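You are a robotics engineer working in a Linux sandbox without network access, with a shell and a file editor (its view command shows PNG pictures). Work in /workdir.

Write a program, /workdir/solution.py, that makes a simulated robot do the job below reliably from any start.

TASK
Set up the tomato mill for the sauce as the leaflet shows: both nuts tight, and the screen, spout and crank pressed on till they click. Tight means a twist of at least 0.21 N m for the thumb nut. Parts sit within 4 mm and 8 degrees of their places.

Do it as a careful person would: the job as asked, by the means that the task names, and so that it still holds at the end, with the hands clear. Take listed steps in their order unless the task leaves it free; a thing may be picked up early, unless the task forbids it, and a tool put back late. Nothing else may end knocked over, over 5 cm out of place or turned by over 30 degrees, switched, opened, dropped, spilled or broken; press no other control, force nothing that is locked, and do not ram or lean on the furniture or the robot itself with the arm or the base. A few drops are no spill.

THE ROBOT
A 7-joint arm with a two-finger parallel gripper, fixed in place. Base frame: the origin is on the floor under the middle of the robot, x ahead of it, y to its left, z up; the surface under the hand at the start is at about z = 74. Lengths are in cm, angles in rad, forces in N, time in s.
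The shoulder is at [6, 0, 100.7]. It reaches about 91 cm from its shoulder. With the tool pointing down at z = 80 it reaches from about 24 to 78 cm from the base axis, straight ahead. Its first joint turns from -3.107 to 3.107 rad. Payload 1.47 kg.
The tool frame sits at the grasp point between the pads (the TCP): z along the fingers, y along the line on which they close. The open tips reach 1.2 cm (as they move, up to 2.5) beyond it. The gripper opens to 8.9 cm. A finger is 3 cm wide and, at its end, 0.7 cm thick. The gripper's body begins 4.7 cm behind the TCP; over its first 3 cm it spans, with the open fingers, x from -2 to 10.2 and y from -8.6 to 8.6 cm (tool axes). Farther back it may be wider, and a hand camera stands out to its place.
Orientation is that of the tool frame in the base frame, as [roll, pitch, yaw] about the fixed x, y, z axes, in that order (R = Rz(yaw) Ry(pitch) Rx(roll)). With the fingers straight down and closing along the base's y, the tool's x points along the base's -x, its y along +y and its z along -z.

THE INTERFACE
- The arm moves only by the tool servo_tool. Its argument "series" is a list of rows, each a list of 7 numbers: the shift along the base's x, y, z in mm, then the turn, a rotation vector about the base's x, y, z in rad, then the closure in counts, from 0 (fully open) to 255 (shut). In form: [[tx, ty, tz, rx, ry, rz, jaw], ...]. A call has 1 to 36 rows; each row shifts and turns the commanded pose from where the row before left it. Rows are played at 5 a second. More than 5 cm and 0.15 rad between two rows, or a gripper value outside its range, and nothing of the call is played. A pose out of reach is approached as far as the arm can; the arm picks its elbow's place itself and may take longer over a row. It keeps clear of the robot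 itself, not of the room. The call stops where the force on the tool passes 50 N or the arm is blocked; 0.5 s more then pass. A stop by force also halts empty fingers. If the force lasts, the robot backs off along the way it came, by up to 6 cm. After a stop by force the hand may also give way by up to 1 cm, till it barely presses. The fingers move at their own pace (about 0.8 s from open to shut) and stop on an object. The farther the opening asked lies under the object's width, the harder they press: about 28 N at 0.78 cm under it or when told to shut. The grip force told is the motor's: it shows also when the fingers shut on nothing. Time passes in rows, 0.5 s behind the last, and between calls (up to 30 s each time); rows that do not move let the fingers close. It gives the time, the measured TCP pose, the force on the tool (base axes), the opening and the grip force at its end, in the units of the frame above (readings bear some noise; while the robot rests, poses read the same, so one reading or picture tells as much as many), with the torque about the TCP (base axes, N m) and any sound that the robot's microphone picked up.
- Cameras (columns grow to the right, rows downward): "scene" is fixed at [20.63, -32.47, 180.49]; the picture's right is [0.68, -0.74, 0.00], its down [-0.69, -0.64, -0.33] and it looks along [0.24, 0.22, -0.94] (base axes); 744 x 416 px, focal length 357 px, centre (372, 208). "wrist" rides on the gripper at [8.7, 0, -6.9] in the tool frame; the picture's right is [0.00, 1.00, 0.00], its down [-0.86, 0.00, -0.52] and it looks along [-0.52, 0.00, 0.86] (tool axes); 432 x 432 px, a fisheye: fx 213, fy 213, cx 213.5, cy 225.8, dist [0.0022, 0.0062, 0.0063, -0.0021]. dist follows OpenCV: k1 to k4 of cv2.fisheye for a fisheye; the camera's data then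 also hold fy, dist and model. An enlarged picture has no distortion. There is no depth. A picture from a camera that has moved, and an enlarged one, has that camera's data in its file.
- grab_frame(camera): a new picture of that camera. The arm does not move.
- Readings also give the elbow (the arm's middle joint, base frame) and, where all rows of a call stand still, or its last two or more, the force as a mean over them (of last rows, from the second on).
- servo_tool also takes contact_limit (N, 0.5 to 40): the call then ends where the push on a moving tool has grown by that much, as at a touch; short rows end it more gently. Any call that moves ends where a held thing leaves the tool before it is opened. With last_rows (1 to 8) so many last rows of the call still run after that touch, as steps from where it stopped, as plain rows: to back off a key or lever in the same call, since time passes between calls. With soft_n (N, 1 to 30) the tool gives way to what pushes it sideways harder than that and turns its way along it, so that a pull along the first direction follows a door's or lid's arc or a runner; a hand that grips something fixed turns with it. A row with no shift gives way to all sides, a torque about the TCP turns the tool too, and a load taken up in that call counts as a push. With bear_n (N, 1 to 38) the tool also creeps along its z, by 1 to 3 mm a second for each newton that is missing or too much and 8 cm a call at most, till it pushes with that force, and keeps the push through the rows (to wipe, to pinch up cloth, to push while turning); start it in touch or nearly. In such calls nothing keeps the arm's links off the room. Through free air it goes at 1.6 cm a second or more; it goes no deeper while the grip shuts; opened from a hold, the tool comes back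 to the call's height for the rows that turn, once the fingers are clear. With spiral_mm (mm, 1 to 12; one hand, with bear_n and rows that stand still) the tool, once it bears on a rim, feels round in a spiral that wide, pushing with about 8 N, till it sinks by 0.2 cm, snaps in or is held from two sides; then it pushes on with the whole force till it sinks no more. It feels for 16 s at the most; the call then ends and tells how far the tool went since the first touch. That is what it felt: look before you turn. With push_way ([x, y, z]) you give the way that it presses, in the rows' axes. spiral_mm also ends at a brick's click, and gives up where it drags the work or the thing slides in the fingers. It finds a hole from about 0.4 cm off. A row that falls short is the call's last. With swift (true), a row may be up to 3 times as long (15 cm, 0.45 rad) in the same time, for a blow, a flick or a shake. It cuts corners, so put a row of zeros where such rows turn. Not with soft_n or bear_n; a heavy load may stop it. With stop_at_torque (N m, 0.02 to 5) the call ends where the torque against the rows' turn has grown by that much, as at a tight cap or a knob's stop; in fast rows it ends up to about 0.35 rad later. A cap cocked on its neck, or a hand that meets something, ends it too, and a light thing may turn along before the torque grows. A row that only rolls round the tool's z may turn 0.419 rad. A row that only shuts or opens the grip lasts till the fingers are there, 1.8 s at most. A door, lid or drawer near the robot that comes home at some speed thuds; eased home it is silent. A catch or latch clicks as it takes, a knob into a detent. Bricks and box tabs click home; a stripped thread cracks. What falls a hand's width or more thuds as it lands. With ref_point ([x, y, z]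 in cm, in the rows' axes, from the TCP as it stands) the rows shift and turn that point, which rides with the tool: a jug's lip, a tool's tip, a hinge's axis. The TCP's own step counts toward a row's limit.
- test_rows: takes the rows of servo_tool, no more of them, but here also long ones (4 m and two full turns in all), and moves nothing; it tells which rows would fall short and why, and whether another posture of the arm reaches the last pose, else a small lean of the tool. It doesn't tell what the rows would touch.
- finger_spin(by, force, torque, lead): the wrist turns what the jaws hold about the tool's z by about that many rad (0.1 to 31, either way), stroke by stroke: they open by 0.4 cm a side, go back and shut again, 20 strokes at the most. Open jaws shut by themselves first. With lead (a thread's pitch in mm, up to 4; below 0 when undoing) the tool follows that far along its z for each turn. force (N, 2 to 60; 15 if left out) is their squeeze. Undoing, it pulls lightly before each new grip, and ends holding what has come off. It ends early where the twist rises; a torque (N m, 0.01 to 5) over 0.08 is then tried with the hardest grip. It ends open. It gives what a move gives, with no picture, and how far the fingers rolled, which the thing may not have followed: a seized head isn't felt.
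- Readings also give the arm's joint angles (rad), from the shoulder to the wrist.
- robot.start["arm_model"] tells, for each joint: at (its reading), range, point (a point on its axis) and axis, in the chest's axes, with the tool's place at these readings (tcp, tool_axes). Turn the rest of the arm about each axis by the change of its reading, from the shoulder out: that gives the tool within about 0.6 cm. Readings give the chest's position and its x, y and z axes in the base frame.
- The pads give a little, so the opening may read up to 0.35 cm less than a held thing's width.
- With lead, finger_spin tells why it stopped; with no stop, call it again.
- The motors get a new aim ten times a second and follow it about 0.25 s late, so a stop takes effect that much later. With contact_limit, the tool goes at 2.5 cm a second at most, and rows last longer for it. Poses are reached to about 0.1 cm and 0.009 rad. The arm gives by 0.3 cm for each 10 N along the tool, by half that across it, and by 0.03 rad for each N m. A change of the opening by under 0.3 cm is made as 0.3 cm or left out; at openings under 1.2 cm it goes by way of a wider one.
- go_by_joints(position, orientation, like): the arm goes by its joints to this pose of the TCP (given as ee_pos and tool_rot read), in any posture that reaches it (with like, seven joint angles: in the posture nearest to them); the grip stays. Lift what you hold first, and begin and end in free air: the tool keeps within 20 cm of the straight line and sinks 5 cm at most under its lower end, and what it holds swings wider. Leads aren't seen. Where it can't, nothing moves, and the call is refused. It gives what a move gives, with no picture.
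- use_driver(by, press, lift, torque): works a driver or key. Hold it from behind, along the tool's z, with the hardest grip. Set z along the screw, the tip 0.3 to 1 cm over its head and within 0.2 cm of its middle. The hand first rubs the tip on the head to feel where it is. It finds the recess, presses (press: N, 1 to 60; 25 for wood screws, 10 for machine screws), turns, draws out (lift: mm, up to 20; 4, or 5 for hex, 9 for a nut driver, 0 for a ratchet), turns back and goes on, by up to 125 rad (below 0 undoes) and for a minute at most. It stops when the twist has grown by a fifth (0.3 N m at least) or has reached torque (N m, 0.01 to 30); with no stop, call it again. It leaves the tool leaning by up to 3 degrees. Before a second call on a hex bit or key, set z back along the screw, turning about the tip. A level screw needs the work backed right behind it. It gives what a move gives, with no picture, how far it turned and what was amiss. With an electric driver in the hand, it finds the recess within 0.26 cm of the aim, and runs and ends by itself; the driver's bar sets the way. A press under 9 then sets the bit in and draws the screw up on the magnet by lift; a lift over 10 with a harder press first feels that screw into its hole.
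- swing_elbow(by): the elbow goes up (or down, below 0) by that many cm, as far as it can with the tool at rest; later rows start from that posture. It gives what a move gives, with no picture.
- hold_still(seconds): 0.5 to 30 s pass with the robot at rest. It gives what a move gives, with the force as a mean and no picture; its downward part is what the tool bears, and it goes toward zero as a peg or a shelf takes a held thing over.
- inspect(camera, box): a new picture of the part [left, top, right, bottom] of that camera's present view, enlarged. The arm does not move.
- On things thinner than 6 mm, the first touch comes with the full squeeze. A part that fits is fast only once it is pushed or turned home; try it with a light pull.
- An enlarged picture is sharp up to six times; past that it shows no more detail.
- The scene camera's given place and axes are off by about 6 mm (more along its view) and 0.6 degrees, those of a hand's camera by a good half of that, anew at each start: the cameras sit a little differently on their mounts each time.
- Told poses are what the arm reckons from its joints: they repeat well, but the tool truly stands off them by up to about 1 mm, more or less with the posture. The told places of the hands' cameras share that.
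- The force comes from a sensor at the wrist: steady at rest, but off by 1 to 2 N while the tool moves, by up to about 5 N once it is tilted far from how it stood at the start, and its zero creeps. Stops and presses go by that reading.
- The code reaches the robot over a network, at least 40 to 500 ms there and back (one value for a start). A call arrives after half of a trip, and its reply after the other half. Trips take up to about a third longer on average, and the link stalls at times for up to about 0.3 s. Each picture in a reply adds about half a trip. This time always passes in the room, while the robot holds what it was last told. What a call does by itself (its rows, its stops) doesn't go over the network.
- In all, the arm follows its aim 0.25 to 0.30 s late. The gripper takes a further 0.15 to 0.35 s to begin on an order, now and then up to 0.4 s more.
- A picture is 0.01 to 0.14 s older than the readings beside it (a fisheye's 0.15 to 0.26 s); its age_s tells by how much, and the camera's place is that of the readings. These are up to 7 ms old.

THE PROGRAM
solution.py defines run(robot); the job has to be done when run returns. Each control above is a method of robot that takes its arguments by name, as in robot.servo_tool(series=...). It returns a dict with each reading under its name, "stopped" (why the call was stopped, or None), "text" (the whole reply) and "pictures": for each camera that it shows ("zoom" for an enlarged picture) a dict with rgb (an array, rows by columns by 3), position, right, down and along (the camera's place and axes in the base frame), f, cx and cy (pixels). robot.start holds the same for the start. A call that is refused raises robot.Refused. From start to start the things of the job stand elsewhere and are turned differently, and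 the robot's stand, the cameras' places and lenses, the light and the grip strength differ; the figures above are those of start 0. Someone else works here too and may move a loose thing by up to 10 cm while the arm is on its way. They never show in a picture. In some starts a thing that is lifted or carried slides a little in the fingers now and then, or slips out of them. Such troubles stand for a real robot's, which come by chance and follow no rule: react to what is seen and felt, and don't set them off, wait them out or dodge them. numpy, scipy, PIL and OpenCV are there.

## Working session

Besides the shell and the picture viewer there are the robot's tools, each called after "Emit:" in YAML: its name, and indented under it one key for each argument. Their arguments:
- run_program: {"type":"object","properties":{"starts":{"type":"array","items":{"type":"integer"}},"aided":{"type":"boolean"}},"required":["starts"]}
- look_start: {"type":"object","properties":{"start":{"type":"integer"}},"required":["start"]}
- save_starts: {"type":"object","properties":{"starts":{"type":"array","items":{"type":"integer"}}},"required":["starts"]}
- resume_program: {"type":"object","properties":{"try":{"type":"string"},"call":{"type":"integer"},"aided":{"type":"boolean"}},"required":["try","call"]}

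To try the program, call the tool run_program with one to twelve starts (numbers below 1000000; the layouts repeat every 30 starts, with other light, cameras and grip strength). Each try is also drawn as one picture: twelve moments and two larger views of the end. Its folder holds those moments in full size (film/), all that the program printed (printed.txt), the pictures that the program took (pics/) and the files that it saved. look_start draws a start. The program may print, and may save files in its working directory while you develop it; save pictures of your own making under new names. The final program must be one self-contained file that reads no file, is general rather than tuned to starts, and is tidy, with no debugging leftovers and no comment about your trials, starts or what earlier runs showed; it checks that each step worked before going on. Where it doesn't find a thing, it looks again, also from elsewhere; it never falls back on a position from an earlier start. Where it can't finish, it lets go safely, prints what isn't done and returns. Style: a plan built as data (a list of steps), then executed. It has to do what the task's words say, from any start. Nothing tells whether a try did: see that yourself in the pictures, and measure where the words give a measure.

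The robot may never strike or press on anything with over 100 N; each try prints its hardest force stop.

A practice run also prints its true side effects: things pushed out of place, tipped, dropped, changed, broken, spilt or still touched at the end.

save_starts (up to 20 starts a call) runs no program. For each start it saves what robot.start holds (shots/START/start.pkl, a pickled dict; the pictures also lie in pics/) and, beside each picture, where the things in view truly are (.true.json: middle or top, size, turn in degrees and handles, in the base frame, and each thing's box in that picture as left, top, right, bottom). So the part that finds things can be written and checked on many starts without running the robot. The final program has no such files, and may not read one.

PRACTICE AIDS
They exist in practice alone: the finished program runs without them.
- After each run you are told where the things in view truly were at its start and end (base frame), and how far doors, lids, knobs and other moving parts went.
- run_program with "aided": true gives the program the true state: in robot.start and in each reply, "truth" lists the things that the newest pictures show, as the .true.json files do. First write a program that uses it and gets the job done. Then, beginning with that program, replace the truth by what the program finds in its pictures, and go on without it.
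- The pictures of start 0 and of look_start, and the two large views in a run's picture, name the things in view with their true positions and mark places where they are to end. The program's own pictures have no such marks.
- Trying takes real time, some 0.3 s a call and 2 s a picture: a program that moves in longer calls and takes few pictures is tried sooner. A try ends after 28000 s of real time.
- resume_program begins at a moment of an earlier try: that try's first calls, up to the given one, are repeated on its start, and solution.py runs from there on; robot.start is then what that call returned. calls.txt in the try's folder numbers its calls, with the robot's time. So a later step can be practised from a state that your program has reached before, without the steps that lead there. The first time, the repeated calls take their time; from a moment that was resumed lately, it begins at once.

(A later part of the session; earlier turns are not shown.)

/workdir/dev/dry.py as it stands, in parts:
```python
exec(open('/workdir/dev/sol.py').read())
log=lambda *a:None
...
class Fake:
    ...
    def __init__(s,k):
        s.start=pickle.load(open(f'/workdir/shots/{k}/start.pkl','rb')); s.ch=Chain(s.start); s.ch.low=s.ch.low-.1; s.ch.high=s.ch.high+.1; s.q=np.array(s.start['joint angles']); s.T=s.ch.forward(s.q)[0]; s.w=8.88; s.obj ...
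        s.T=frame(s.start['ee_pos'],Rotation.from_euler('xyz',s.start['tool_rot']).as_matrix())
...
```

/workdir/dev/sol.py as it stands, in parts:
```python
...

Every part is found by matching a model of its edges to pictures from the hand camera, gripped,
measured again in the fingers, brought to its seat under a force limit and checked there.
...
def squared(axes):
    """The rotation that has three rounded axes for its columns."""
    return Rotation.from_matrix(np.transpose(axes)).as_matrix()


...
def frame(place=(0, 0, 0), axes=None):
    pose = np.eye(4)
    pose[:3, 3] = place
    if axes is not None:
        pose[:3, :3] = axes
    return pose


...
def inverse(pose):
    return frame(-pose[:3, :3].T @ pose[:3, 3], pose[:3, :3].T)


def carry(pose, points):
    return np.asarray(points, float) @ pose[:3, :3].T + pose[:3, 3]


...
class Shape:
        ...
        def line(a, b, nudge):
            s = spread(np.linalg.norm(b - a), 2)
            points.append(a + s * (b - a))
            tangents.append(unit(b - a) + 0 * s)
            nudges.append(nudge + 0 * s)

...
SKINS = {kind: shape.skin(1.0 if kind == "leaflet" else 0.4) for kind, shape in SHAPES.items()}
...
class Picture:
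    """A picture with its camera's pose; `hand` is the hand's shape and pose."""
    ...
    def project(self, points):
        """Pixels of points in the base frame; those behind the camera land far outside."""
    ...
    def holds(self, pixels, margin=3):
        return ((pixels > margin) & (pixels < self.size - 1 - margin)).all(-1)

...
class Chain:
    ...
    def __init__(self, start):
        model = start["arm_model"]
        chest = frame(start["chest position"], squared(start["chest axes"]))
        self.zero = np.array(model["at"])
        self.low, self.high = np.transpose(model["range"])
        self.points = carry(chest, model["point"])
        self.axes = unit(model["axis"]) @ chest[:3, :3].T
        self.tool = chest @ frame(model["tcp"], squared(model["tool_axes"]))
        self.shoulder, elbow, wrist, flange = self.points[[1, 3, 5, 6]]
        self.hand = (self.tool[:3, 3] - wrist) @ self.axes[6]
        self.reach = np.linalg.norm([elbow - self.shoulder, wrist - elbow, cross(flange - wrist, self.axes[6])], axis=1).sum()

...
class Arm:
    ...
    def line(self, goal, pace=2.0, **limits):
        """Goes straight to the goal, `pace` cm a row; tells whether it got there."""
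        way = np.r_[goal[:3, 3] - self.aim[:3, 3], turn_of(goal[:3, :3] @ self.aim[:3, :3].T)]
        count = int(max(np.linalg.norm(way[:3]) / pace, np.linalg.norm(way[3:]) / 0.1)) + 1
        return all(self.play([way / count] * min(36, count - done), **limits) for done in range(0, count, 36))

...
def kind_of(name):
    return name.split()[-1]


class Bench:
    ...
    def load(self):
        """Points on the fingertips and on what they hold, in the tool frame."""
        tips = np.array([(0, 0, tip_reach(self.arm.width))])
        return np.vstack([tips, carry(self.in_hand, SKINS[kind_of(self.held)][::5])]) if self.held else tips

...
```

```bash
cd /workdir; dev/sumry runs/036_start*; cat dev/lg; grep -n -B14 -A22 "housing is caught" runs/036_start17/log.txt | cut -c1-260
```

```text
## runs/036_start17
bowl 0.91 [-0.07 0.01 -0.06];cup 0.84 [0 -0.01 -0.01];TROUBLE the housing is caught;housing 0.88 [-0.01 0.1 0.03];far nut 0.72 [0.01 0 0.6];tw 0.38;far nut 0.70 [0.02 -0.01 0.02];near nut 0.61 [-0.01 0 0.6];tw 0.34;near nut 0.77 [0.01 0 0];worm 0.79 [5.14 0.03 -0.14];worm 0.77 [0.03 -0.01 -0.11];screen 0.73 [-0.06 -0.01 -0.04];spout 0.77 [0.02 0 0.1];bush 0.73 [0.07 -0.03 -0.05];PARKED crank [21.01 47.52 75.2] yaw 0.0;TROUBLE the crank is not where it was;crank 0.41 [-0.24 0.07 -0.02];crank 0.51 [-0.01 -0.02 -0.01];hopper 0.82 [0 -0.07 -0.06];pusher 0.47 [0 0.06 -0.04];bowl 0.88 [-0.07 0.06 -0.03];cup 0.81 [-0.02 0.03 -0.03];spout 0.79 [0.01 0 0.09];screen 0.76 [-0.07 0.03 -0.1];crank 0.61 [-0.01 -0.01 -0.03];ALL DONE;
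## runs/036_start19
bowl 0.87 [-0.1 0.05 -0.05];cup 0.82 [0 0.07 0];housing 0.87 [0.05 0.05 0.01];far nut 0.71 [0.01 0 0.56];tw 0.4;far nut 0.63 [0.01 -0.01 -0.04];TROUBLE the near nut is not between the fingers;TROUBLE no grip on the near nut is in reach;TROUBLE no grip on the near nut is in reach;TROUBLE no grip on the near nut is in reach;TROUBLE no grip on the near nut is in reach;TROUBLE no grip on the near nut is in reach;TROUBLE no grip on the near nut is in reach;
## runs/036_start20
bowl 0.91 [-0.04 -0.04 -0.01];cup 0.90 [0.03 0.01 0];housing 0.74 [-0.01 -0.08 0.02];far nut 0.72 [-0.02 -0.01 0.63];tw 0.35;far nut 0.73 [-0.02 0 0.04];near nut 0.73 [-0.03 -0.01 0.59];tw 0.4;near nut 0.79 [-0.01 0 0.05];worm 0.79 [4.95 0 -0.12];worm 0.77 [0.08 0 -0.09];screen 0.77 [-0.01 0.01 -0.01];spout 0.81 [0.02 -0.01 0.09];bush 0.76 [0.02 -0.03 -0.04];crank 0.38 [-0.13 0.03 -0.02];crank 0.57 [0.11 0 -0.01];hopper 0.83 [0.01 0.01 -0.01];pusher 0.50 [0.03 0.02 -0.01];bowl 0.89 [-0.07 -0.01 -0.01];cup 0.81 [0.01 0.05 0];spout 0.82 [-0.02 0 0.06];screen 0.76 [-0.03 0.03 -0.04];crank 0.67 [0.09 0.02 -0.01];ALL DONE;
## runs/036_start21
bowl 0.89 [0.04 0.05 -0.06];cup 0.88 [0.05 0.07 -0.08];TROUBLE the housing is caught;housing 0.86 [0.05 0.11 0.01];far nut 0.74 [0.03 0.01 0.59];tw 0.33;far nut 0.70 [0.02 0.01 0];near nut 0.60 [0 -0.01 0.61];tw 0.34;near nut 0.75 [0.01 0.01 0.02];worm 0.76 [5.15 0.04 -0.14];worm 0.74 [0.08 -0.01 -0.07];screen 0.72 [-0.01 -0.02 0];screen 0.67 [-0.05 -0.02 -0.02]; #430 servo t980 [3.35 -12.02 0] CL15 [64.57 -4.42 87.66] F [-0.6 0.9 0.5] T [-0.09 -0.06 0] w 6.55 heard: pop;PARKED screen [54.01 -18.45 77.64] yaw 90.0;TROUBLE the screen did not go home;screen 0.73 [0 -0.01 0];spout 0.71 [0.02 -0.01 0.06];bush 0.71 [0.07 -0.03 -0.06]; REFUSED go_by_joints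 it found no way there; nothing moved;crank 0.28 [-0.21 0 0];TROUBLE the crank is not seen in its place;crank 0.40 [0.11 -0.02 -0.03];hopper 0.84 [-0.04 0.03 -0.02];pusher 0.45 [0.02 0 -0.02];bowl 0.87 [-0.01 0.11 -0.04];cup 0.79 [0.04 0.15 -0.07];spout 0.79 [-0.05 0.02 0.05];screen 0.74 [-0.05 0.01 -0.03];crank 0.64 [0.13 0 -0.07];ALL DONE;
#!/bin/bash
# compact log
sed -E "s/\{'stop_at_torque': [0-9.]+\}/TQ/; s/\[0\. 0\. 0\.\] //; s/\{'seconds': 0.5\}//; s/mean force: \[[^]]*\]//; s/\{'contact_limit': ([0-9.]+)\}/CL\1/; s/the force on the tool changed by as much.*got/TOUCH/; s/the torque grew by.*measured one/TWIST/; s/, .push_way.: [^}]*//; s/ r[0-9]+ / /; s/ +/ /g; s/\[ /[/g; s/ \]/]/g; s/(w [0-9.]+)0 [0-9.]+/\1/" "$@" | cut -c1-260
115-TRUTH cup err [-0.02 -0.03 -0.03] tilt 0 c [49.9, 41.8, 77.9]
116-== state 2 at call 113
117-== step housing
118-  #114 servo t246 r450 [0. 0. 0.]  [49.87 41.84 88.29] F [ 0.3 -0.4  0.5] T [0.06 0.05 0.  ] w 8.880 0.100  mean force: [0.27, -0.34, 0.56]
119-  #115 go_by t249 r453   [15.22 67.6  88.98] F [ 0.1 -1.1  0.2] T [0.14 0.02 0.  ] w 8.880 0.200 [ 1.42  0.85  0.02  1.01 -0.02  1.28 -0.7 ] 
120-  #116 hold_ t250 r454  {'seconds': 0.5} [15.33 67.62 89.01] F [ 0.  -0.5  0.5] T [0.07 0.01 0.01] w 8.880 0.000  mean force: [0.04, -0.46, 0.56]
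121- fit26 housing share 0.86 [15.29 67.56 77.47] yaw -57.1 moved [ 0.02 -0.03  0.  ] [-0.03  0.09 -0.05]  n1 first 0.86
122-  #118 servo t254 r458 [-0.01 -0.03 -5.81] {'contact_limit': 5} [15.31 67.59 83.23] F [ 0.2 -0.2  0.6] T [0.03 0.03 0.01] w 8.880 0.100  
123- fit27 housing share 0.87 [15.3  67.53 77.48] yaw -57.2 moved [ 0.03 -0.02  0.01] [ 0.02 -0.07 -0.01]  n1 first 0.87
124-  #120 servo t256 r461 [0. 0. 0.]  [15.31 67.62 83.29] F [ 0.2 -0.2  0.7] T [0.03 0.04 0.01] w 7.600 0.000  mean force: [0.22, -0.18, 0.66]
125-  #121 servo t259 r464 [-0.   -0.03 -4.49] {'contact_limit': 5} [15.33 67.65 78.76] F [ 0.3 -0.2  0.6] T [0.04 0.06 0.01] w 7.600 0.000  
126-  #122 servo t261 r466 [0. 0. 0.]  [15.31 67.64 78.79] F [-0.7 -0.5  2.1] T [ 0.08 -0.28  0.01] w 5.600 27.600  mean force: [0.13, -0.58, 1.54]
127-  #123 servo t264 r470 [ 0. -0.  6.] {'contact_limit': 15} [15.31 67.57 81.62] F [ 0.2 -0.1 -2.8] T [0.   0.02 0.  ] w 4.600 27.400  stopped in row 7: the held thing left the tool; the commanded pose is now the measured one
128-  #124 servo t266 r474 [-0.    0.   -2.92]  [15.39 68.03 81.28] F [ -0.5 -10.   29.7] T [-0.42  0.23  0.09] w 4.600 27.600  
129:TROUBLE the housing is caught
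130-  #125 hold_ t267 r476  {'seconds': 0.5} [15.39 68.03 81.28] F [ -0.5 -10.3  30.7] T [-0.68  0.3   0.13] w 4.640 27.700  mean force: [-0.46, -9.92, 29.61]
131-== state t126 at call 126
132-  #127 hold_ t268 r480  {'seconds': 0.5} [15.39 68.04 81.27] F [-0.1 -8.9 30.2] T [-0.83  0.48  0.1 ] w 4.640 28.000  mean force: [-0.47, -9.5, 29.36]
133-  #128 servo t271 r484 [0. 0. 0.]  [15.38 68.1  81.27] F [ 0.1 -0.4  0.7] T [0.05 0.02 0.  ] w 5.680 0.000  mean force: [0.15, -0.3, 0.78]
134-  #129 servo t272 r485 [ 0. -0.  4.]  [15.28 67.57 82.85] F [ 0.2 -0.3  0.6] T [0.05 0.04 0.  ] w 5.680 0.100  
135-  #130 servo t274 r486 [ 0. -0.  4.]  [15.25 67.51 86.75] F [ 0.1 -0.1  0.1] T [0.02 0.02 0.  ] w 5.680 0.000  
136-  #131 servo t275 r488 [0. 0. 0.]  [15.25 67.56 86.81] F [ 0.2 -0.4  0.7] T [0.06 0.04 0.  ] w 8.880 0.000  mean force: [0.16, -0.37, 0.75]
137-  #132 go_by t277 r489   [12.77 68.92 98.82] F [ 0.1 -0.6  0.9] T [ 0.08 -0.01 -0.01] w 8.880 0.100 [ 1.37  0.81  0.05  0.83  0.2   1.42 -1.26] 
138-  #133 hold_ t278 r490  {'seconds': 0.5} [12.77 68.93 98.87] F [ 0.2 -0.3  0.8] T [0.03 0.   0.  ] w 8.880 0.100  mean force: [0.16, -0.22, 0.85]
139-  #135 go_by t282 r495   [17.48 68.78 98.84] F [ 0.3 -0.3  0.7] T [0.03 0.07 0.02] w 8.880 0.100 [ 1.5   0.84 -0.04  0.79 -0.2   1.43  1.25] 
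140-  #136 hold_ t284 r496  {'seconds': 0.5} [17.47 68.78 98.82] F [ 0.3 -0.3  0.7] T [0.04 0.07 0.02] w 8.880 0.100  mean force: [0.28, -0.32, 0.67]
141- fit28 housing share 0.76 [15.32 67.87 77.38] yaw -57.2 moved [-0.27  0.2  -0.1 ] [ 0.05  0.01 -0.01]  n1 first 0.76
142-  #138 servo t285 r498 [0. 0. 0.]  [17.47 68.78 98.82] F [ 0.3 -0.2  0.7] T [0.03 0.07 0.02] w 8.880 0.000  mean force: [0.26, -0.3, 0.61]
143-  #139 go_by t289 r501   [15.27 67.88 88.96] F [ 0.  -0.1  0.7] T [0.01 0.01 0.  ] w 8.880 0.000 [ 1.44  0.88 -0.01  0.97  0.    1.3  -0.71] 
144-  #140 hold_ t290 r502  {'seconds': 0.5} [15.28 67.9  89.  ] F [-0.1  0.   0.8] T [0.01 0.   0.  ] w 8.880 0.100  mean force: [0.03, -0.05, 0.7]
145- fit29 housing share 0.85 [15.35 67.84 77.44] yaw -57.1 moved [0.04 0.02 0.06] [0.01 0.06 0.05]  n1 first 0.85
146-  #142 servo t294 r506 [ 0.04 -0.03 -5.84] {'contact_limit': 5} [15.32 67.91 83.13] F [ 0.1 -0.1  0.9] T [0.02 0.02 0.  ] w 8.880 0.100  
147- fit30 housing share 0.86 [15.33 67.83 77.45] yaw -57.1 moved [-0.01 -0.02  0.01] [-0.12 -0.04 -0.02]  n1 first 0.86
148-  #144 servo t296 r509 [0. 0. 0.]  [15.32 67.93 83.17] F [ 0.  -0.2  0.8] T [0.02 0.01 0.  ] w 7.600 0.000  mean force: [0.13, -0.17, 0.75]
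149-  #145 servo t298 r511 [-0.02  0.   -4.49] {'contact_limit': 5} [15.36 67.9  78.61] F [ 0.3 -0.2  0.8] T [0.03 0.05 0.01] w 7.600 0.000  
150-  #146 servo t300 r513 [0. 0. 0.]  [15.36 67.87 78.61] F [ 0.9 -1.4  2.5] T [-0.13  0.33  0.11] w 5.600 28.200  mean force: [0.28, -0.45, 1.09]
151-  #147 servo t304 r519 [0. 0. 6.] {'contact_limit': 15} [15.28 67.84 84.64] F [ 0.  -0.2 -3.1] T [ 0.02 -0.01  0.  ] w 5.600 27.900  
```

```bash
cd /workdir; dev/lg runs/036_start21/log.txt | grep -B4 -A2 "housing is caught" | cut -c1-220; echo; dev/lg runs/036_start17/log.txt | grep -B16 -A22 "crank is not where" | cut -c1-220
```

```text
 #121 servo t265 [-0.01 -0.01 -4.49] CL5 [59.56 37.97 78.6] F [0.4 0.4 -0.1] T [-0.07 0.08 0.] w 7.58 
 #122 servo t268 [59.55 37.96 78.64] F [-0.1 -0.3 0.2] T [0.06 -0.05 0.] w 5.59 
 #123 servo t270 [0. -0. 6.] CL15 [59.56 37.94 81.76] F [-0.5 0.4 -2.] T [-0.06 -0.04 -0.01] w 4.59 stopped in row 7: the held thing left the tool; the commanded pose is now the measured one
 #124 servo t272 [-0. 0. -3.07] [59.91 38.18 81.25] F [-9.8 -6.3 32.6] T [-0.27 0.42 -0.04] w 4.59 
TROUBLE the housing is caught
 #125 hold_ t273 [59.94 38.2 81.23] F [-8.6 -5.7 31.2] T [-0.08 0.2 -0.04] w 4.62 
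== state t126 at call 126

 #441 hold_ t1021 [19.47 40.32 88.98] F [-0.2 -0.1 1.1] T [-0.03 -0.01 0.] w 0.68 
 fit92 crank share 0.84 [21.09 44.56 86.94] yaw -0.2 moved [-0.01 0.06 -0.03] [0.01 0.39 0.28] n1 first 0.84
TRUTH crank err [-0.02 0.03 -0.03] tilt 90 c [17.3, 41.1, 86.9]
 #443 servo t1026 [-0.01 2.97 -8.74] CL4 [19.38 43.38 80.26] F [-0.4 -0.2 0.9] T [0. -0.04 -0.01] w 0.68 
 #444 servo t1030 [0. 0. -3.4] CL3 [19.44 43.38 77.23] F [-0.1 -0.1 1.5] T [0. 0.02 -0.01] w 0.68 stopped in row 18: TOUCH
PARKED crank [21.01 47.52 75.2] yaw 0.0
 #445 servo t1032 [19.44 43.38 77.23] F [-0.1 -0.3 1.5] T [0.02 0. -0.01] w 1.72 
 #446 servo t1034 [-0.01 -0.95 3.88] [19.46 42.33 81.08] F [-0.3 -0.3 1.4] T [0.01 -0.02 -0.01] w 1.72 
 #447 servo t1035 [-0.01 -0.95 3.88] [19.42 41.4 84.97] F [-0.4 -0.5 1.5] T [0.02 -0.04 -0.02] w 1.72 
 #448 servo t1036 [19.42 41.43 84.97] F [-0.3 -0.3 1.5] T [0.01 -0.02 -0.02] w 1.72 
 #449 go_by t1038 [18.88 49.66 86.65] F [-0.3 0. 1.6] T [0.05 -0.04 0.] w 1.72 [1.31 0.35 0. 1.87 0.03 1.06 -0.33] 
 #450 go_by t1040 [19.51 51.82 89.02] F [-0.8 -0.5 1.1] T [0.17 -0.07 0.05] w 1.72 [1.38 0.74 -0.02 1.18 -0.09 1.72 -0.21] 
 #451 hold_ t1041 [19.49 51.82 89.02] F [-0.6 -0.4 1.3] T [0.16 -0.06 0.04] w 1.72 
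 fit93 crank share 0.74 [21.05 47.6 75.19] yaw -0.3 moved [-0.01 -0.02 -0.01] [0.08 -0.07 -0.26] n1 first 0.74
 #453 servo t1046 [-0.02 -4.37 -7.87] CL5 [19.49 47.5 81.06] F [-0.5 0. 1.3] T [0.11 -0.05 0.04] w 1.72 
 fit94 crank share 0.11 [20.85 46.74 75.19] yaw 5.5 moved [-0.2 -0.86 0.01] [-0.11 0.06 5.79] n1 first 0.11
TROUBLE the crank is not where it was
 #455 hold_ t1048 [19.48 47.49 81.04] F [-0.5 -0.3 1.2] T [0.14 -0.04 0.04] w 1.72 
== state t456 at call 456
 #457 hold_ t1050 [19.48 47.49 81.04] F [-0.5 -0.2 1.3] T [0.13 -0.04 0.04] w 1.72 
 #458 servo t1051 [19.48 47.49 81.04] F [-0.5 -0.2 1.1] T [0.11 -0.04 0.04] w 2.72 
 #459 servo t1053 [0. 1.93 3.5] [19.43 49.42 84.52] F [-0.7 -0.4 1.1] T [0.14 -0.06 0.05] w 2.72 
 #460 servo t1054 [0. 1.93 3.5] [19.47 51.31 88.06] F [-0.9 -0.5 1.1] T [0.15 -0.09 0.06] w 2.72 
 #461 servo t1056 [19.49 51.31 88.02] F [-1. -0.5 1.3] T [0.17 -0.1 0.06] w 8.88 
 #462 go_by t1058 [16.23 44.97 96.57] F [-0.4 -0.3 1.6] T [0.02 -0.08 -0.02] w 8.88 [1.25 -0.08 -0.01 2.17 0.28 0.99 -1.4] 
 #463 hold_ t1060 [16.21 45.01 96.56] F [-0.5 -0.3 1.6] T [0.03 -0.09 -0.02] w 8.88 
 #465 go_by t1064 [20.74 44.19 96.54] F [-0.3 -0.4 1.2] T [0.06 0.02 0.01] w 8.88 [1.13 -0.07 0.22 2.15 -0.27 0.99 1.39] 
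 #466 hold_ t1066 [20.75 44.2 96.53] F [-0.3 -0.4 1.3] T [0.06 0.04 0.01] w 8.88 
 fit95 crank share 0.11 [20.92 47.75 75.98] yaw 0.6 moved [-0.13 0.15 0.79] [4.23 -8.54 1.16] n1 first 0.11
 #468 go_by t1069 [17.3 41.21 99.4] F [0. -0.3 1.5] T [-0.04 0.06 0.01] w 8.88 [1.28 -0.48 0.03 2.62 0.01 0.51 0.] 
 #469 hold_ t1070 [17.3 41.22 99.38] F [0. -0.3 1.5] T [-0.04 0.05 0.01] w 8.88 
 #471 go_by t1076 [12.02 40.43 97.93] F [-0.5 -0.5 1.7] T [0.06 -0.09 -0.03] w 8.88 [1.31 -0.27 -0.01 2.32 0.28 1.03 -1.4] 
 #472 hold_ t1077 [12.03 40.44 97.92] F [-0.4 -0.5 1.5] T [0.06 -0.07 -0.03] w 8.88 
 #474 go_by t1082 [16.73 40.01 97.88] F [-0.3 -0.4 1.4] T [0.06 0.03 0.01] w 8.88 [1.36 -0.25 0.06 2.3 -0.26 1.03 1.38] 
 #475 hold_ t1083 [16.73 40. 97.88] F [-0.3 -0.3 1.4] T [0.05 0.03 0.01] w 8.88 
 fit96 crank share 0.68 [17.02 42.84 75.24] yaw -1.8 moved [0.02 -0.45 0.04] [1.16 0.25 -1.8] n3 first 0.67
 #477 servo t1085 [16.73 40. 97.88] F [-0.3 -0.3 1.4] T [0.05 0.03 0.] w 8.88 
 #478 go_by t1088 [15.67 46.74 88.98] F [-0.8 -0.3 1.2] T [0.14 -0.08 0.05] w 8.88 [1.37 0.5 0.04 1.57 -0.08 1.56 -0.12] 
 #479 hold_ t1089 [15.66 46.72 89.] F [-0.7 -0.4 1.3] T [0.16 -0.07 0.05] w 8.88 
```

```bash
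cd /workdir; dev/lg runs/036_start19/log.txt | grep -A45 "step near nut" | cut -c1-200; ls runs/036_start19
```

```text
== step near nut
 #209 servo t479 [36.83 55.89 94.89] F [0.1 0.4 0.1] T [-0.05 0.02 0.01] w 8.83 
 #210 go_by t481 [16.8 40.96 94.24] F [0.1 0.1 0.3] T [0. 0.02 0.01] w 8.83 [1.22 -0.12 0.09 2.25 0.01 1.02 -0.] 
 #211 go_by t482 [16.86 40.98 89.07] F [0. 0.1 0.2] T [0. 0.02 0.01] w 8.83 [1.21 -0.05 0.1 2.33 0.01 0.87 0.] 
 #212 hold_ t483 [16.86 41. 89.04] F [-0.1 0.2 0.1] T [-0.02 0. 0.01] w 8.83 
 fit44 nut share 0.90 [16.82 40.94 74.] yaw -0.0 moved [0.01 -0.01 -0.] [0.05 -0.04 0.] n1 first 0.90
 #214 servo t487 [0.01 -0.02 -7.41] CL5 [16.78 40.98 81.67] F [-0.3 0.3 0.1] T [-0.03 -0.04 0.] w 8.83 
 fit45 nut share 0.88 [16.82 40.94 73.99] yaw -0.0 moved [-0. -0. -0.01] [0.18 0. 0.01] n1 first 0.88
 #216 servo t489 [16.77 40.97 81.67] F [-0.1 0.3 0.2] T [-0.03 -0.02 0.] w 4.39 
 #217 servo t492 [-0. -0.01 -4.51] CL5 [16.8 40.97 77.18] F [-0.1 0.4 0.4] T [-0.04 0. 0.01] w 4.39 
 #218 servo t494 [16.8 40.97 77.2] F [-0.2 0.5 0.3] T [-0.06 -0.02 0.01] w 0.00 
TROUBLE the near nut is not between the fingers
 #219 hold_ t495 [16.8 40.97 77.2] F [-0.1 0.3 0.4] T [-0.02 -0.01 0.01] w 0.00 
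== state t220 at call 220
 #221 hold_ t496 [16.8 40.97 77.2] F [-0.1 0.2 0.3] T [-0.01 0. 0.01] w 0.00 
 #222 servo t498 [16.8 40.97 77.2] F [-0.1 0.3 0.2] T [-0.03 -0.01 0.01] w 1.08 
 #223 servo t499 [-0. -0.02 4.] [16.81 40.93 81.17] F [-0.1 0.2 -0.1] T [-0.02 0. 0.] w 1.08 
 #224 servo t500 [-0. -0.02 4.] [16.82 40.93 85.21] F [0. 0.2 0.] T [-0.02 0.01 0.01] w 1.08 
 #225 servo t502 [16.82 40.94 85.19] F [0. 0.3 0.2] T [-0.03 0. 0.01] w 8.88 
 #226 go_by t505 [14.9 42.46 97.28] F [0. 0.2 0.] T [-0.02 0.01 0.01] w 8.88 [1.26 -0.18 -0.01 2.25 0.28 1.01 -1.4] 
 #227 hold_ t506 [14.89 42.47 97.25] F [-0.2 0.3 0.2] T [-0.04 -0.03 0.01] w 8.88 
 #229 go_by t510 [19.22 41.1 97.33] F [-0.1 0.2 0.4] T [-0.01 0.02 0.] w 8.88 [1.4 -0.19 -0.03 2.26 -0.29 1.01 1.41] 
 #230 hold_ t511 [19.22 41.1 97.33] F [0. 0.2 0.4] T [-0.01 0.03 0.] w 8.88 
 fit46 nut share 0.04 [17.25 41.42 73.7] yaw -0.1 moved [0.43 0.48 -0.29] [-1.59 0.21 -0.05] n1 first 0.04
 #232 go_by t514 [16.12 38.06 100.21] F [-0.4 0.7 0.1] T [-0.09 -0.02 -0.04] w 8.88 [1.29 -0.63 0.02 2.69 0.02 0.58 -0.02] 
 #233 hold_ t515 [16.12 38.08 100.23] F [-0.3 0.5 0.1] T [-0.07 -0.02 -0.03] w 8.88 
 #235 go_by t519 [5.62 28.67 98.9] F [-0.1 0.2 0.1] T [-0.01 0. 0.02] w 8.88 [1.45 -0.74 -0.04 2.63 0.23 1.19 -1.36] 
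 #236 hold_ t520 [5.63 28.67 98.89] F [-0.3 0.1 0.1] T [0.01 -0.03 0.01] w 8.88 
 #238 go_by t524 [10.17 28.14 98.91] F [0. 0.2 0.2] T [-0.02 0.01 0.] w 8.88 [1.49 -0.76 0.1 2.64 -0.18 1.19 1.31] 
 #239 hold_ t525 [10.18 28.14 98.92] F [-0.1 0.2 0.2] T [-0.01 0.01 0.] w 8.88 
 fit47 nut share 0.56 [6.03 27.95 75.07] yaw 136.6 moved [4.38 0.03 -0.69] [9.67 -0.95 164.15] n6 first 0.13
TROUBLE no grip on the near nut is in reach
 #241 hold_ t527 [10.17 28.14 98.92] F [-0.1 0.1 0.3] T [-0.01 0.01 0.] w 8.88 
== state t242 at call 242
 #243 hold_ t528 [10.18 28.14 98.92] F [0. 0.3 0.2] T [-0.03 0.02 0.] w 8.88 
 #244 servo t529 [10.17 28.14 98.92] F [-0.2 0.2 0.5] T [-0.02 0. 0.] w 8.88 
 #245 servo t531 [-0.94 -0.3 3.88] [9.18 27.87 102.78] F [0. 0.3 0.2] T [-0.03 0.01 -0.01] w 8.88 
 #246 servo t533 [-0.94 -0.3 3.88] [8.25 27.56 106.53] F [-0.1 0.2 0.3] T [-0.01 0.01 0.] w 8.88 
 #247 servo t534 [8.24 27.55 106.54] F [-0.2 0.2 0.4] T [-0.02 0. 0.] w 8.88 
 #248 go_by t538 [4.54 28.28 97.2] F [-0.1 0.2 0.] T [-0.02 0. 0.01] w 8.88 [1.49 -0.75 -0.04 2.69 0.23 1.14 -1.37] 
 #249 hold_ t539 [4.54 28.28 97.19] F [0.1 0.2 0.1] T [-0.02 0.02 0.01] w 8.88 
 #251 go_by t544 [9.09 27.98 97.25] F [-0.2 0.5 0.1] T [-0.05 -0.01 -0.01] w 8.88 [1.51 -0.76 0.11 2.69 -0.18 1.14 1.32] 
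 #252 hold_ t545 [9.02 27.98 97.26] F [-0.2 0.5 0.3] T [-0.06 -0.01 -0.02] w 8.88 
 fit48 nut share 0.39 [5.96 28.39 76.59] yaw 136.8 moved [0.35 -0.27 1.52] [-0.03 -0.25 0.44] n1 first 0.39
 #254 go_by t547 [6.71 24.31 100.2] F [-0.5 0.4 0.1] T [-0.05 -0.04 -0.04] w 8.88 [1.52 -1.43 0.02 2.99 0.03 1.09 -0.02] 
 #255 hold_ t548 [6.72 24.31 100.21] F [-0.4 0.6 -0.1] T [-0.06 -0.04 -0.03] w 8.88 
calls.txt
film
film.png
fits
log.txt
pics
printed.txt
solution.py
state_0.pkl
state_1.pkl
state_2.pkl
state_3.pkl
state_4.pkl
state_t220.pkl
state_t242.pkl
state_t270.pkl
state_t302.pkl
state_t315.pkl
state_t328.pkl
state_t341.pkl
trouble219.jpg
trouble241.jpg
trouble269.jpg
trouble301.jpg
trouble314.jpg
trouble327.jpg
trouble340.jpg
```

```bash
cd /workdir; ls runs/036_start19/pics | wc -l; cat runs/036_start19/calls.txt | sed -n 228,243p | cut -c1-100; ls runs/036_start19/pics | grep -E "^2(2[89]|3[0-9]|4[0-2])" ; cat dev/mont.py | head -30
```

```text
180
228 506.0 s inspect
229 510.1 s go_by_joints
230 511.2 s hold_still
231 511.4 s inspect
232 514.0 s go_by_joints
233 515.1 s hold_still
234 515.2 s grab_frame
235 518.8 s go_by_joints
236 519.9 s hold_still
237 520.0 s inspect
238 524.0 s go_by_joints
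239 525.1 s hold_still
240 525.2 s inspect
241 527.1 s hold_still
242 527.2 s grab_frame
243 528.5 s hold_still
240_zoom.json
240_zoom.png
241_zoom.json
241_zoom.png
import cv2,numpy as np,sys,glob,pickle
def mont(ims,out='/tmp/m0.png',cols=3,scale=1):
    h=max(i.shape[0] for i in ims); w=max(i.shape[1] for i in ims)
    ims=[cv2.copyMakeBorder(i,0,h-i.shape[0],0,w-i.shape[1],cv2.BORDER_CONSTANT) for i in ims]
    while len(ims)%cols: ims.append(np.zeros_like(ims[0]))
    m=np.vstack([np.hstack(ims[i:i+cols]) for i in range(0,len(ims),cols)])
    if scale!=1: m=cv2.resize(m,None,fx=scale,fy=scale,interpolation=cv2.INTER_AREA if scale<1 else cv2.INTER_CUBIC)
    cv2.imwrite(out,m)
if __name__=='__main__':
    cols=int(sys.argv[1]); sc=float(sys.argv[2])
    ims=[]
    for f in sys.argv[3:]:
        i=cv2.imread(f); cv2.putText(i,f.split('/')[-1][:-4],(3,14),0,0.45,(0,255,255),1); ims.append(i)
    mont(ims,cols=cols,scale=sc)
```

```bash
cd /workdir; ls runs/036_start19/pics | grep wrist.png | tr '\n' ' '; python3 - <<'E'
import cv2,numpy as np,glob
d='/workdir/runs/036_start19/'
a=cv2.imread(d+'fits/047.jpg')
w=[f for f in sorted(glob.glob(d+'pics/*wrist.png'))]
print(w)
E
```

```text
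000_wrist.png 001_wrist.png 035_wrist.png 038_wrist.png 042_wrist.png 254_wrist.png 269_wrist.png 277_wrist.png 292_wrist.png 306_wrist.png 340_wrist.png 354_wrist.png 367_wrist.png 381_wrist.png ['/workdir/runs/036_start19/pics/000_wrist.png', '/workdir/runs/036_start19/pics/001_wrist.png', '/workdir/runs/036_start19/pics/035_wrist.png', '/workdir/runs/036_start19/pics/038_wrist.png', '/workdir/runs/036_start19/pics/042_wrist.png', '/workdir/runs/036_start19/pics/254_wrist.png', '/workdir/runs/036_start19/pics/269_wrist.png', '/workdir/runs/036_start19/pics/277_wrist.png', '/workdir/runs/036_start19/pics/292_wrist.png', '/workdir/runs/036_start19/pics/306_wrist.png', '/workdir/runs/036_start19/pics/340_wrist.png', '/workdir/runs/036_start19/pics/354_wrist.png', '/workdir/runs/036_start19/pics/367_wrist.png', '/workdir/runs/036_start19/pics/381_wrist.png']
```

```bash
cd /workdir/runs/036_start19; python3 - <<'E'
import cv2,numpy as np
a=cv2.imread('fits/047.jpg'); b=cv2.imread('trouble219.jpg'); c=cv2.imread('pics/254_wrist.png'); d=cv2.imread('pics/269_wrist.png')
r=np.vstack([np.hstack([a,b[:,:432]]),np.hstack([c,d,cv2.imread('pics/277_wrist.png')])]); cv2.imwrite('/tmp/m0.png',r)
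E
```

```text
(no output)
```

View /tmp/m0.png

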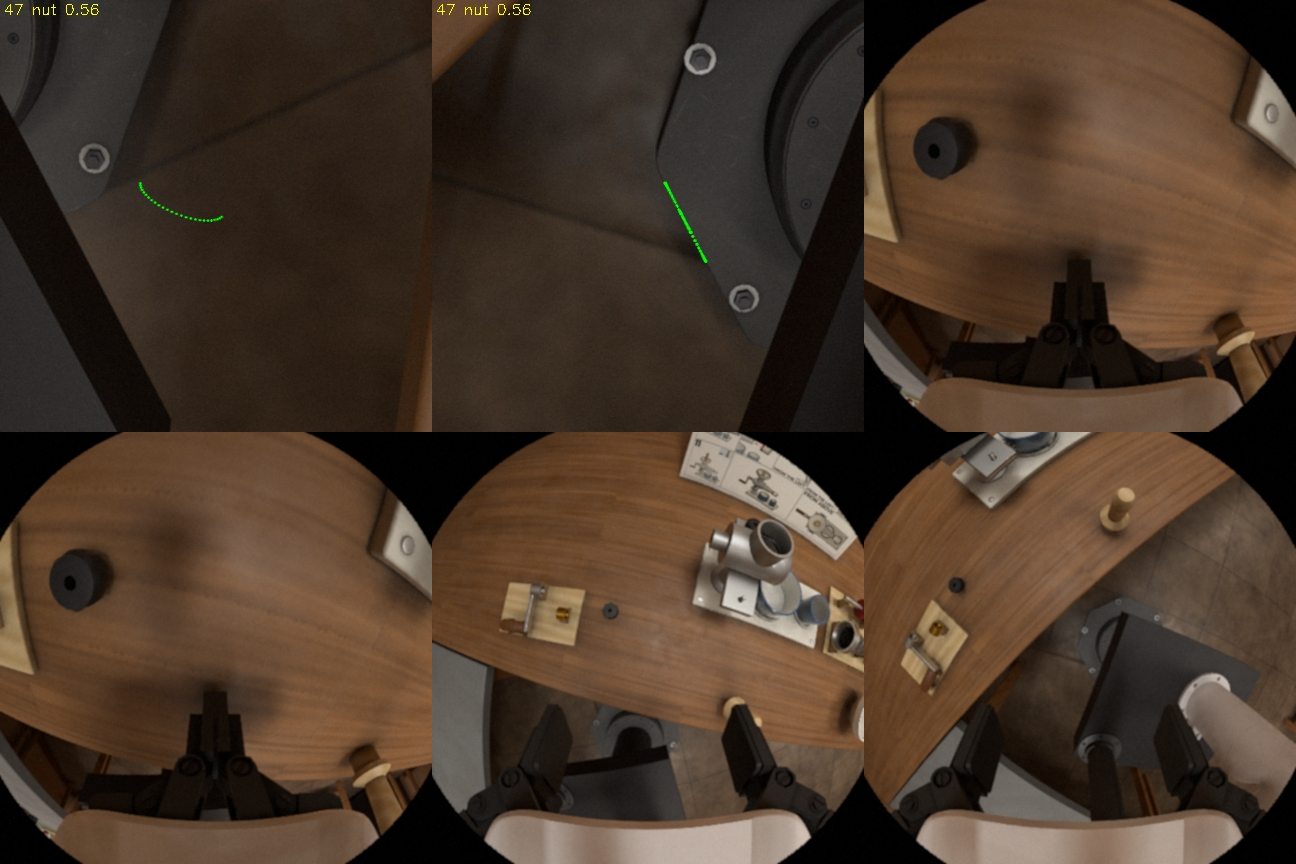

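```bash
cd /workdir; ls shots/0 shots/0/pics; python3 - <<'E'
import pickle,json,numpy as np,cv2
exec(open('/workdir/dev/sol.py').read())
L=pickle.load(open('/workdir/dev/layouts.pkl','rb'))
print(type(L), list(L[0].keys()))
print([t['name'] for t in json.load(open('/workdir/shots/0/pics/000_scene.true.json'))] if isinstance(json.load(open('/workdir/shots/0/pics/000_scene.true.json')),list) else json.load(open('/workdir/shots/0/pics/000_scene.true.json')).keys())
ims=[]
for k in range(30):
    st=pickle.load(open(f'/workdir/shots/{k}/start.pkl','rb')); d=st['pictures']['scene']
    p=Picture(d,frame(d['position'],squared([d['right'],d['down'],d['along']])),None)
    X,Y=np.meshgrid(np.arange(-90,90,.7),np.arange(60,-70,-.7))
    P=carry(L[k]['base'],np.stack([X,Y,0*X],-1)); px=p.project(P).astype(np.float32)
    im=cv2.remap(d['rgb'][:,:,::-1].copy(),px,None,cv2.INTER_LINEAR)
    for y in (-30,30): cv2.line(im,(0,int((60-y)/.7)),(300,int((60-y)/.7)),(0,255,0),1)
    s=carry(inverse(L[k]['base']),(6,0,0)); cv2.circle(im,(int((s[0]+90)/.7),int((60-s[1])/.7)),3,(0,0,255),-1)
    cv2.putText(im,str(k),(3,14),0,.5,(0,255,255),1); ims.append(im)
cv2.imwrite('/tmp/m0.png',np.vstack([np.hstack(ims[i:i+5]) for i in range(0,30,5)]))
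E
```

```text
shots/0:
pics
start.pkl

shots/0/pics:
000_scene.json
000_scene.png
000_scene.true.json
000_wrist.json
000_wrist.png
000_wrist.true.json
<class 'dict'> ['base', 'leaflet', 'bowl', 'cup', 'hopper', 'pusher', 'far nut', 'near nut', 'housing', 'rack', 'worm', 'screen', 'spout', 'rest', 'crank', 'bush']
dict_keys(['time_s', 'things'])
```

View /tmp/m0.png

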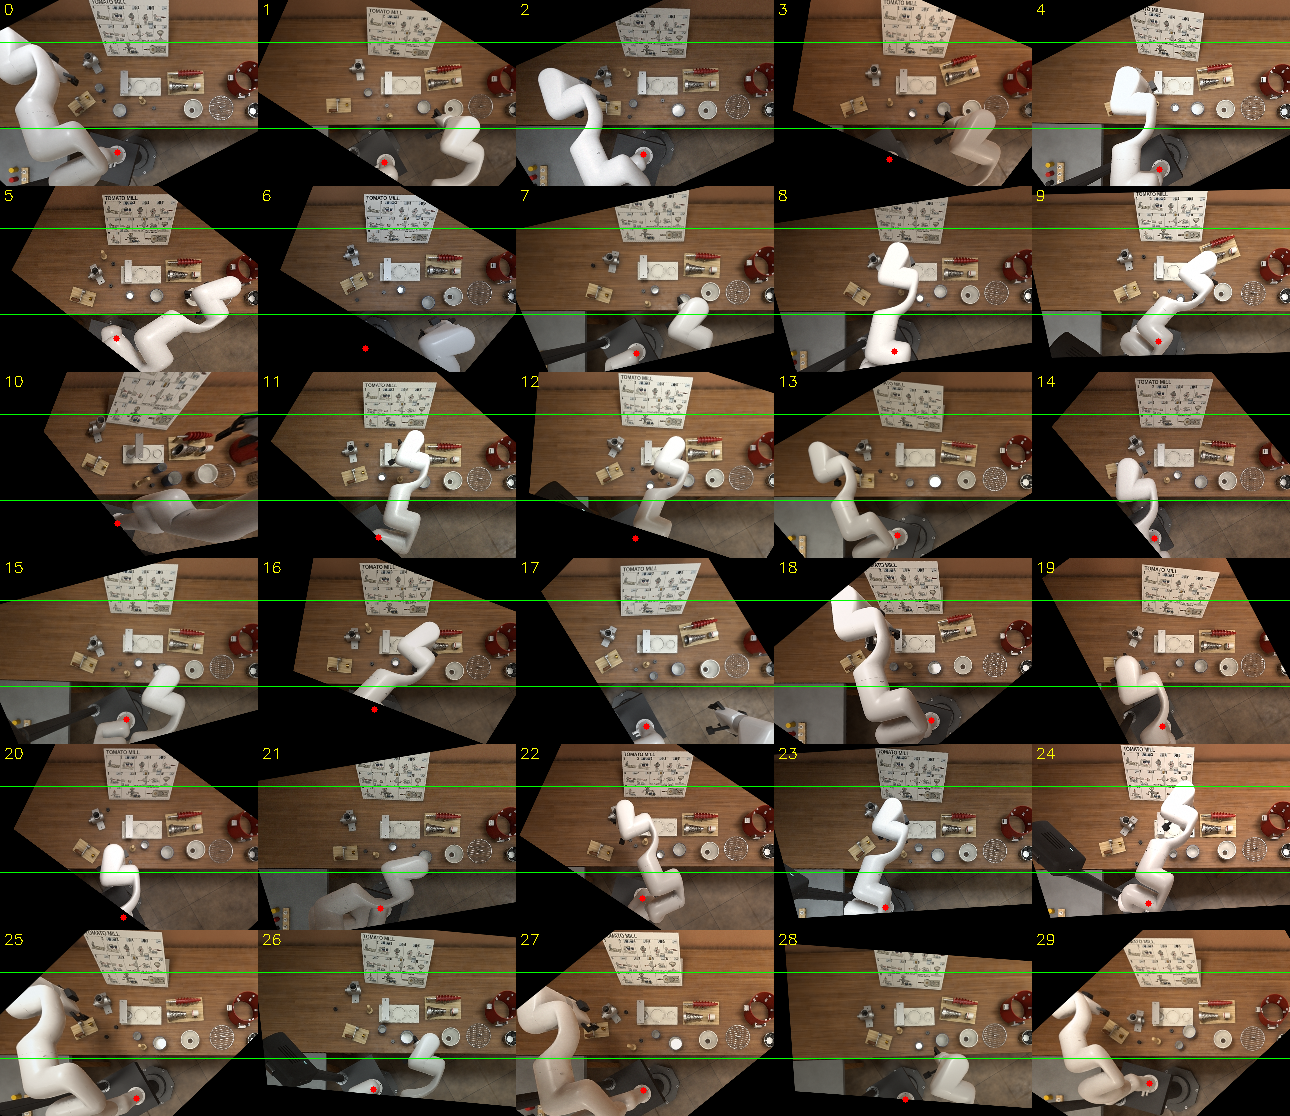

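```bash
cd /workdir; python3 - <<'E'
import pickle,json,numpy as np,cv2
exec(open('/workdir/dev/sol.py').read())
L=pickle.load(open('/workdir/dev/layouts.pkl','rb'))
ims=[]
X,Y=np.meshgrid(np.arange(-90,100,.15),np.arange(55,-40,-.15))
for k in (3,6,7,12,15,17,21,28,13):
    st=pickle.load(open(f'/workdir/shots/{k}/start.pkl','rb')); d=st['pictures']['scene']
    p=Picture(d,frame(d['position'],squared([d['right'],d['down'],d['along']])),None)
    P=carry(L[k]['base'],np.stack([X,Y,0*X],-1)); px=p.project(P).astype(np.float32)
    im=cv2.remap(d['rgb'][:,:,::-1].copy(),px,None,cv2.INTER_LINEAR).astype(np.float32); im*=110/np.median(im[300:400,100:300,2]); im[~p.holds(px)]=np.nan
    ims.append(im)
im=np.nan_to_num(np.nanmedian(ims,0)).clip(0,255).astype(np.uint8)
for y in range(-30,51,10): cv2.line(im,(0,int((55-y)/.15)),(2000,int((55-y)/.15)),(0,160,0),1); cv2.putText(im,str(y),(0,int((55-y)/.15)),0,.4,(0,255,255))
for x in range(-80,100,10): cv2.line(im,(int((x+90)/.15),0),(int((x+90)/.15),2000),(0,160,0),1); cv2.putText(im,str(x),(int((x+90)/.15),12),0,.4,(0,255,255))
for k in range(30):
    for n,q in L[k].items():
        if n in('base','leaflet'): continue
        s=carry(inverse(L[k]['base'])@q,SKINS[kind_of(n)].mean(0)); cv2.circle(im,(int((s[0]+90)/.15),int((55-s[1])/.15)),2,(255,255,0),-1)
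    s=carry(inverse(L[k]['base']),(6,0,0)); print(s[:2].round(),end=' ')
cv2.imwrite('/tmp/m0.png',im)
E
```

```text
[ -8. -47.] [ -1. -54.] [ -1. -48.] [ -9. -52.] [ -1. -58.] [ -8. -47.] [-15. -54.] [ -6. -57.] [ -5. -56.] [ -2. -49.] [ -8. -46.] [ -6. -56.] [ -6. -56.] [ -3. -55.] [ -4. -57.] [ -1. -53.] [ -8. -46.] [  1. -58.] [ 20. -54.] [  1. -58.] [ -4. -62.] [ -4. -55.] [ -1. -48.] [-12. -54.] [ -8. -52.] [  5. -58.] [ -9. -51.] [ -1. -53.] [  2. -59.] [ -8. -47.] <stdin>:10: RuntimeWarning: divide by zero encountered in scalar divide
<stdin>:10: RuntimeWarning: invalid value encountered in multiply
<stdin>:12: RuntimeWarning: All-NaN slice encountered
```

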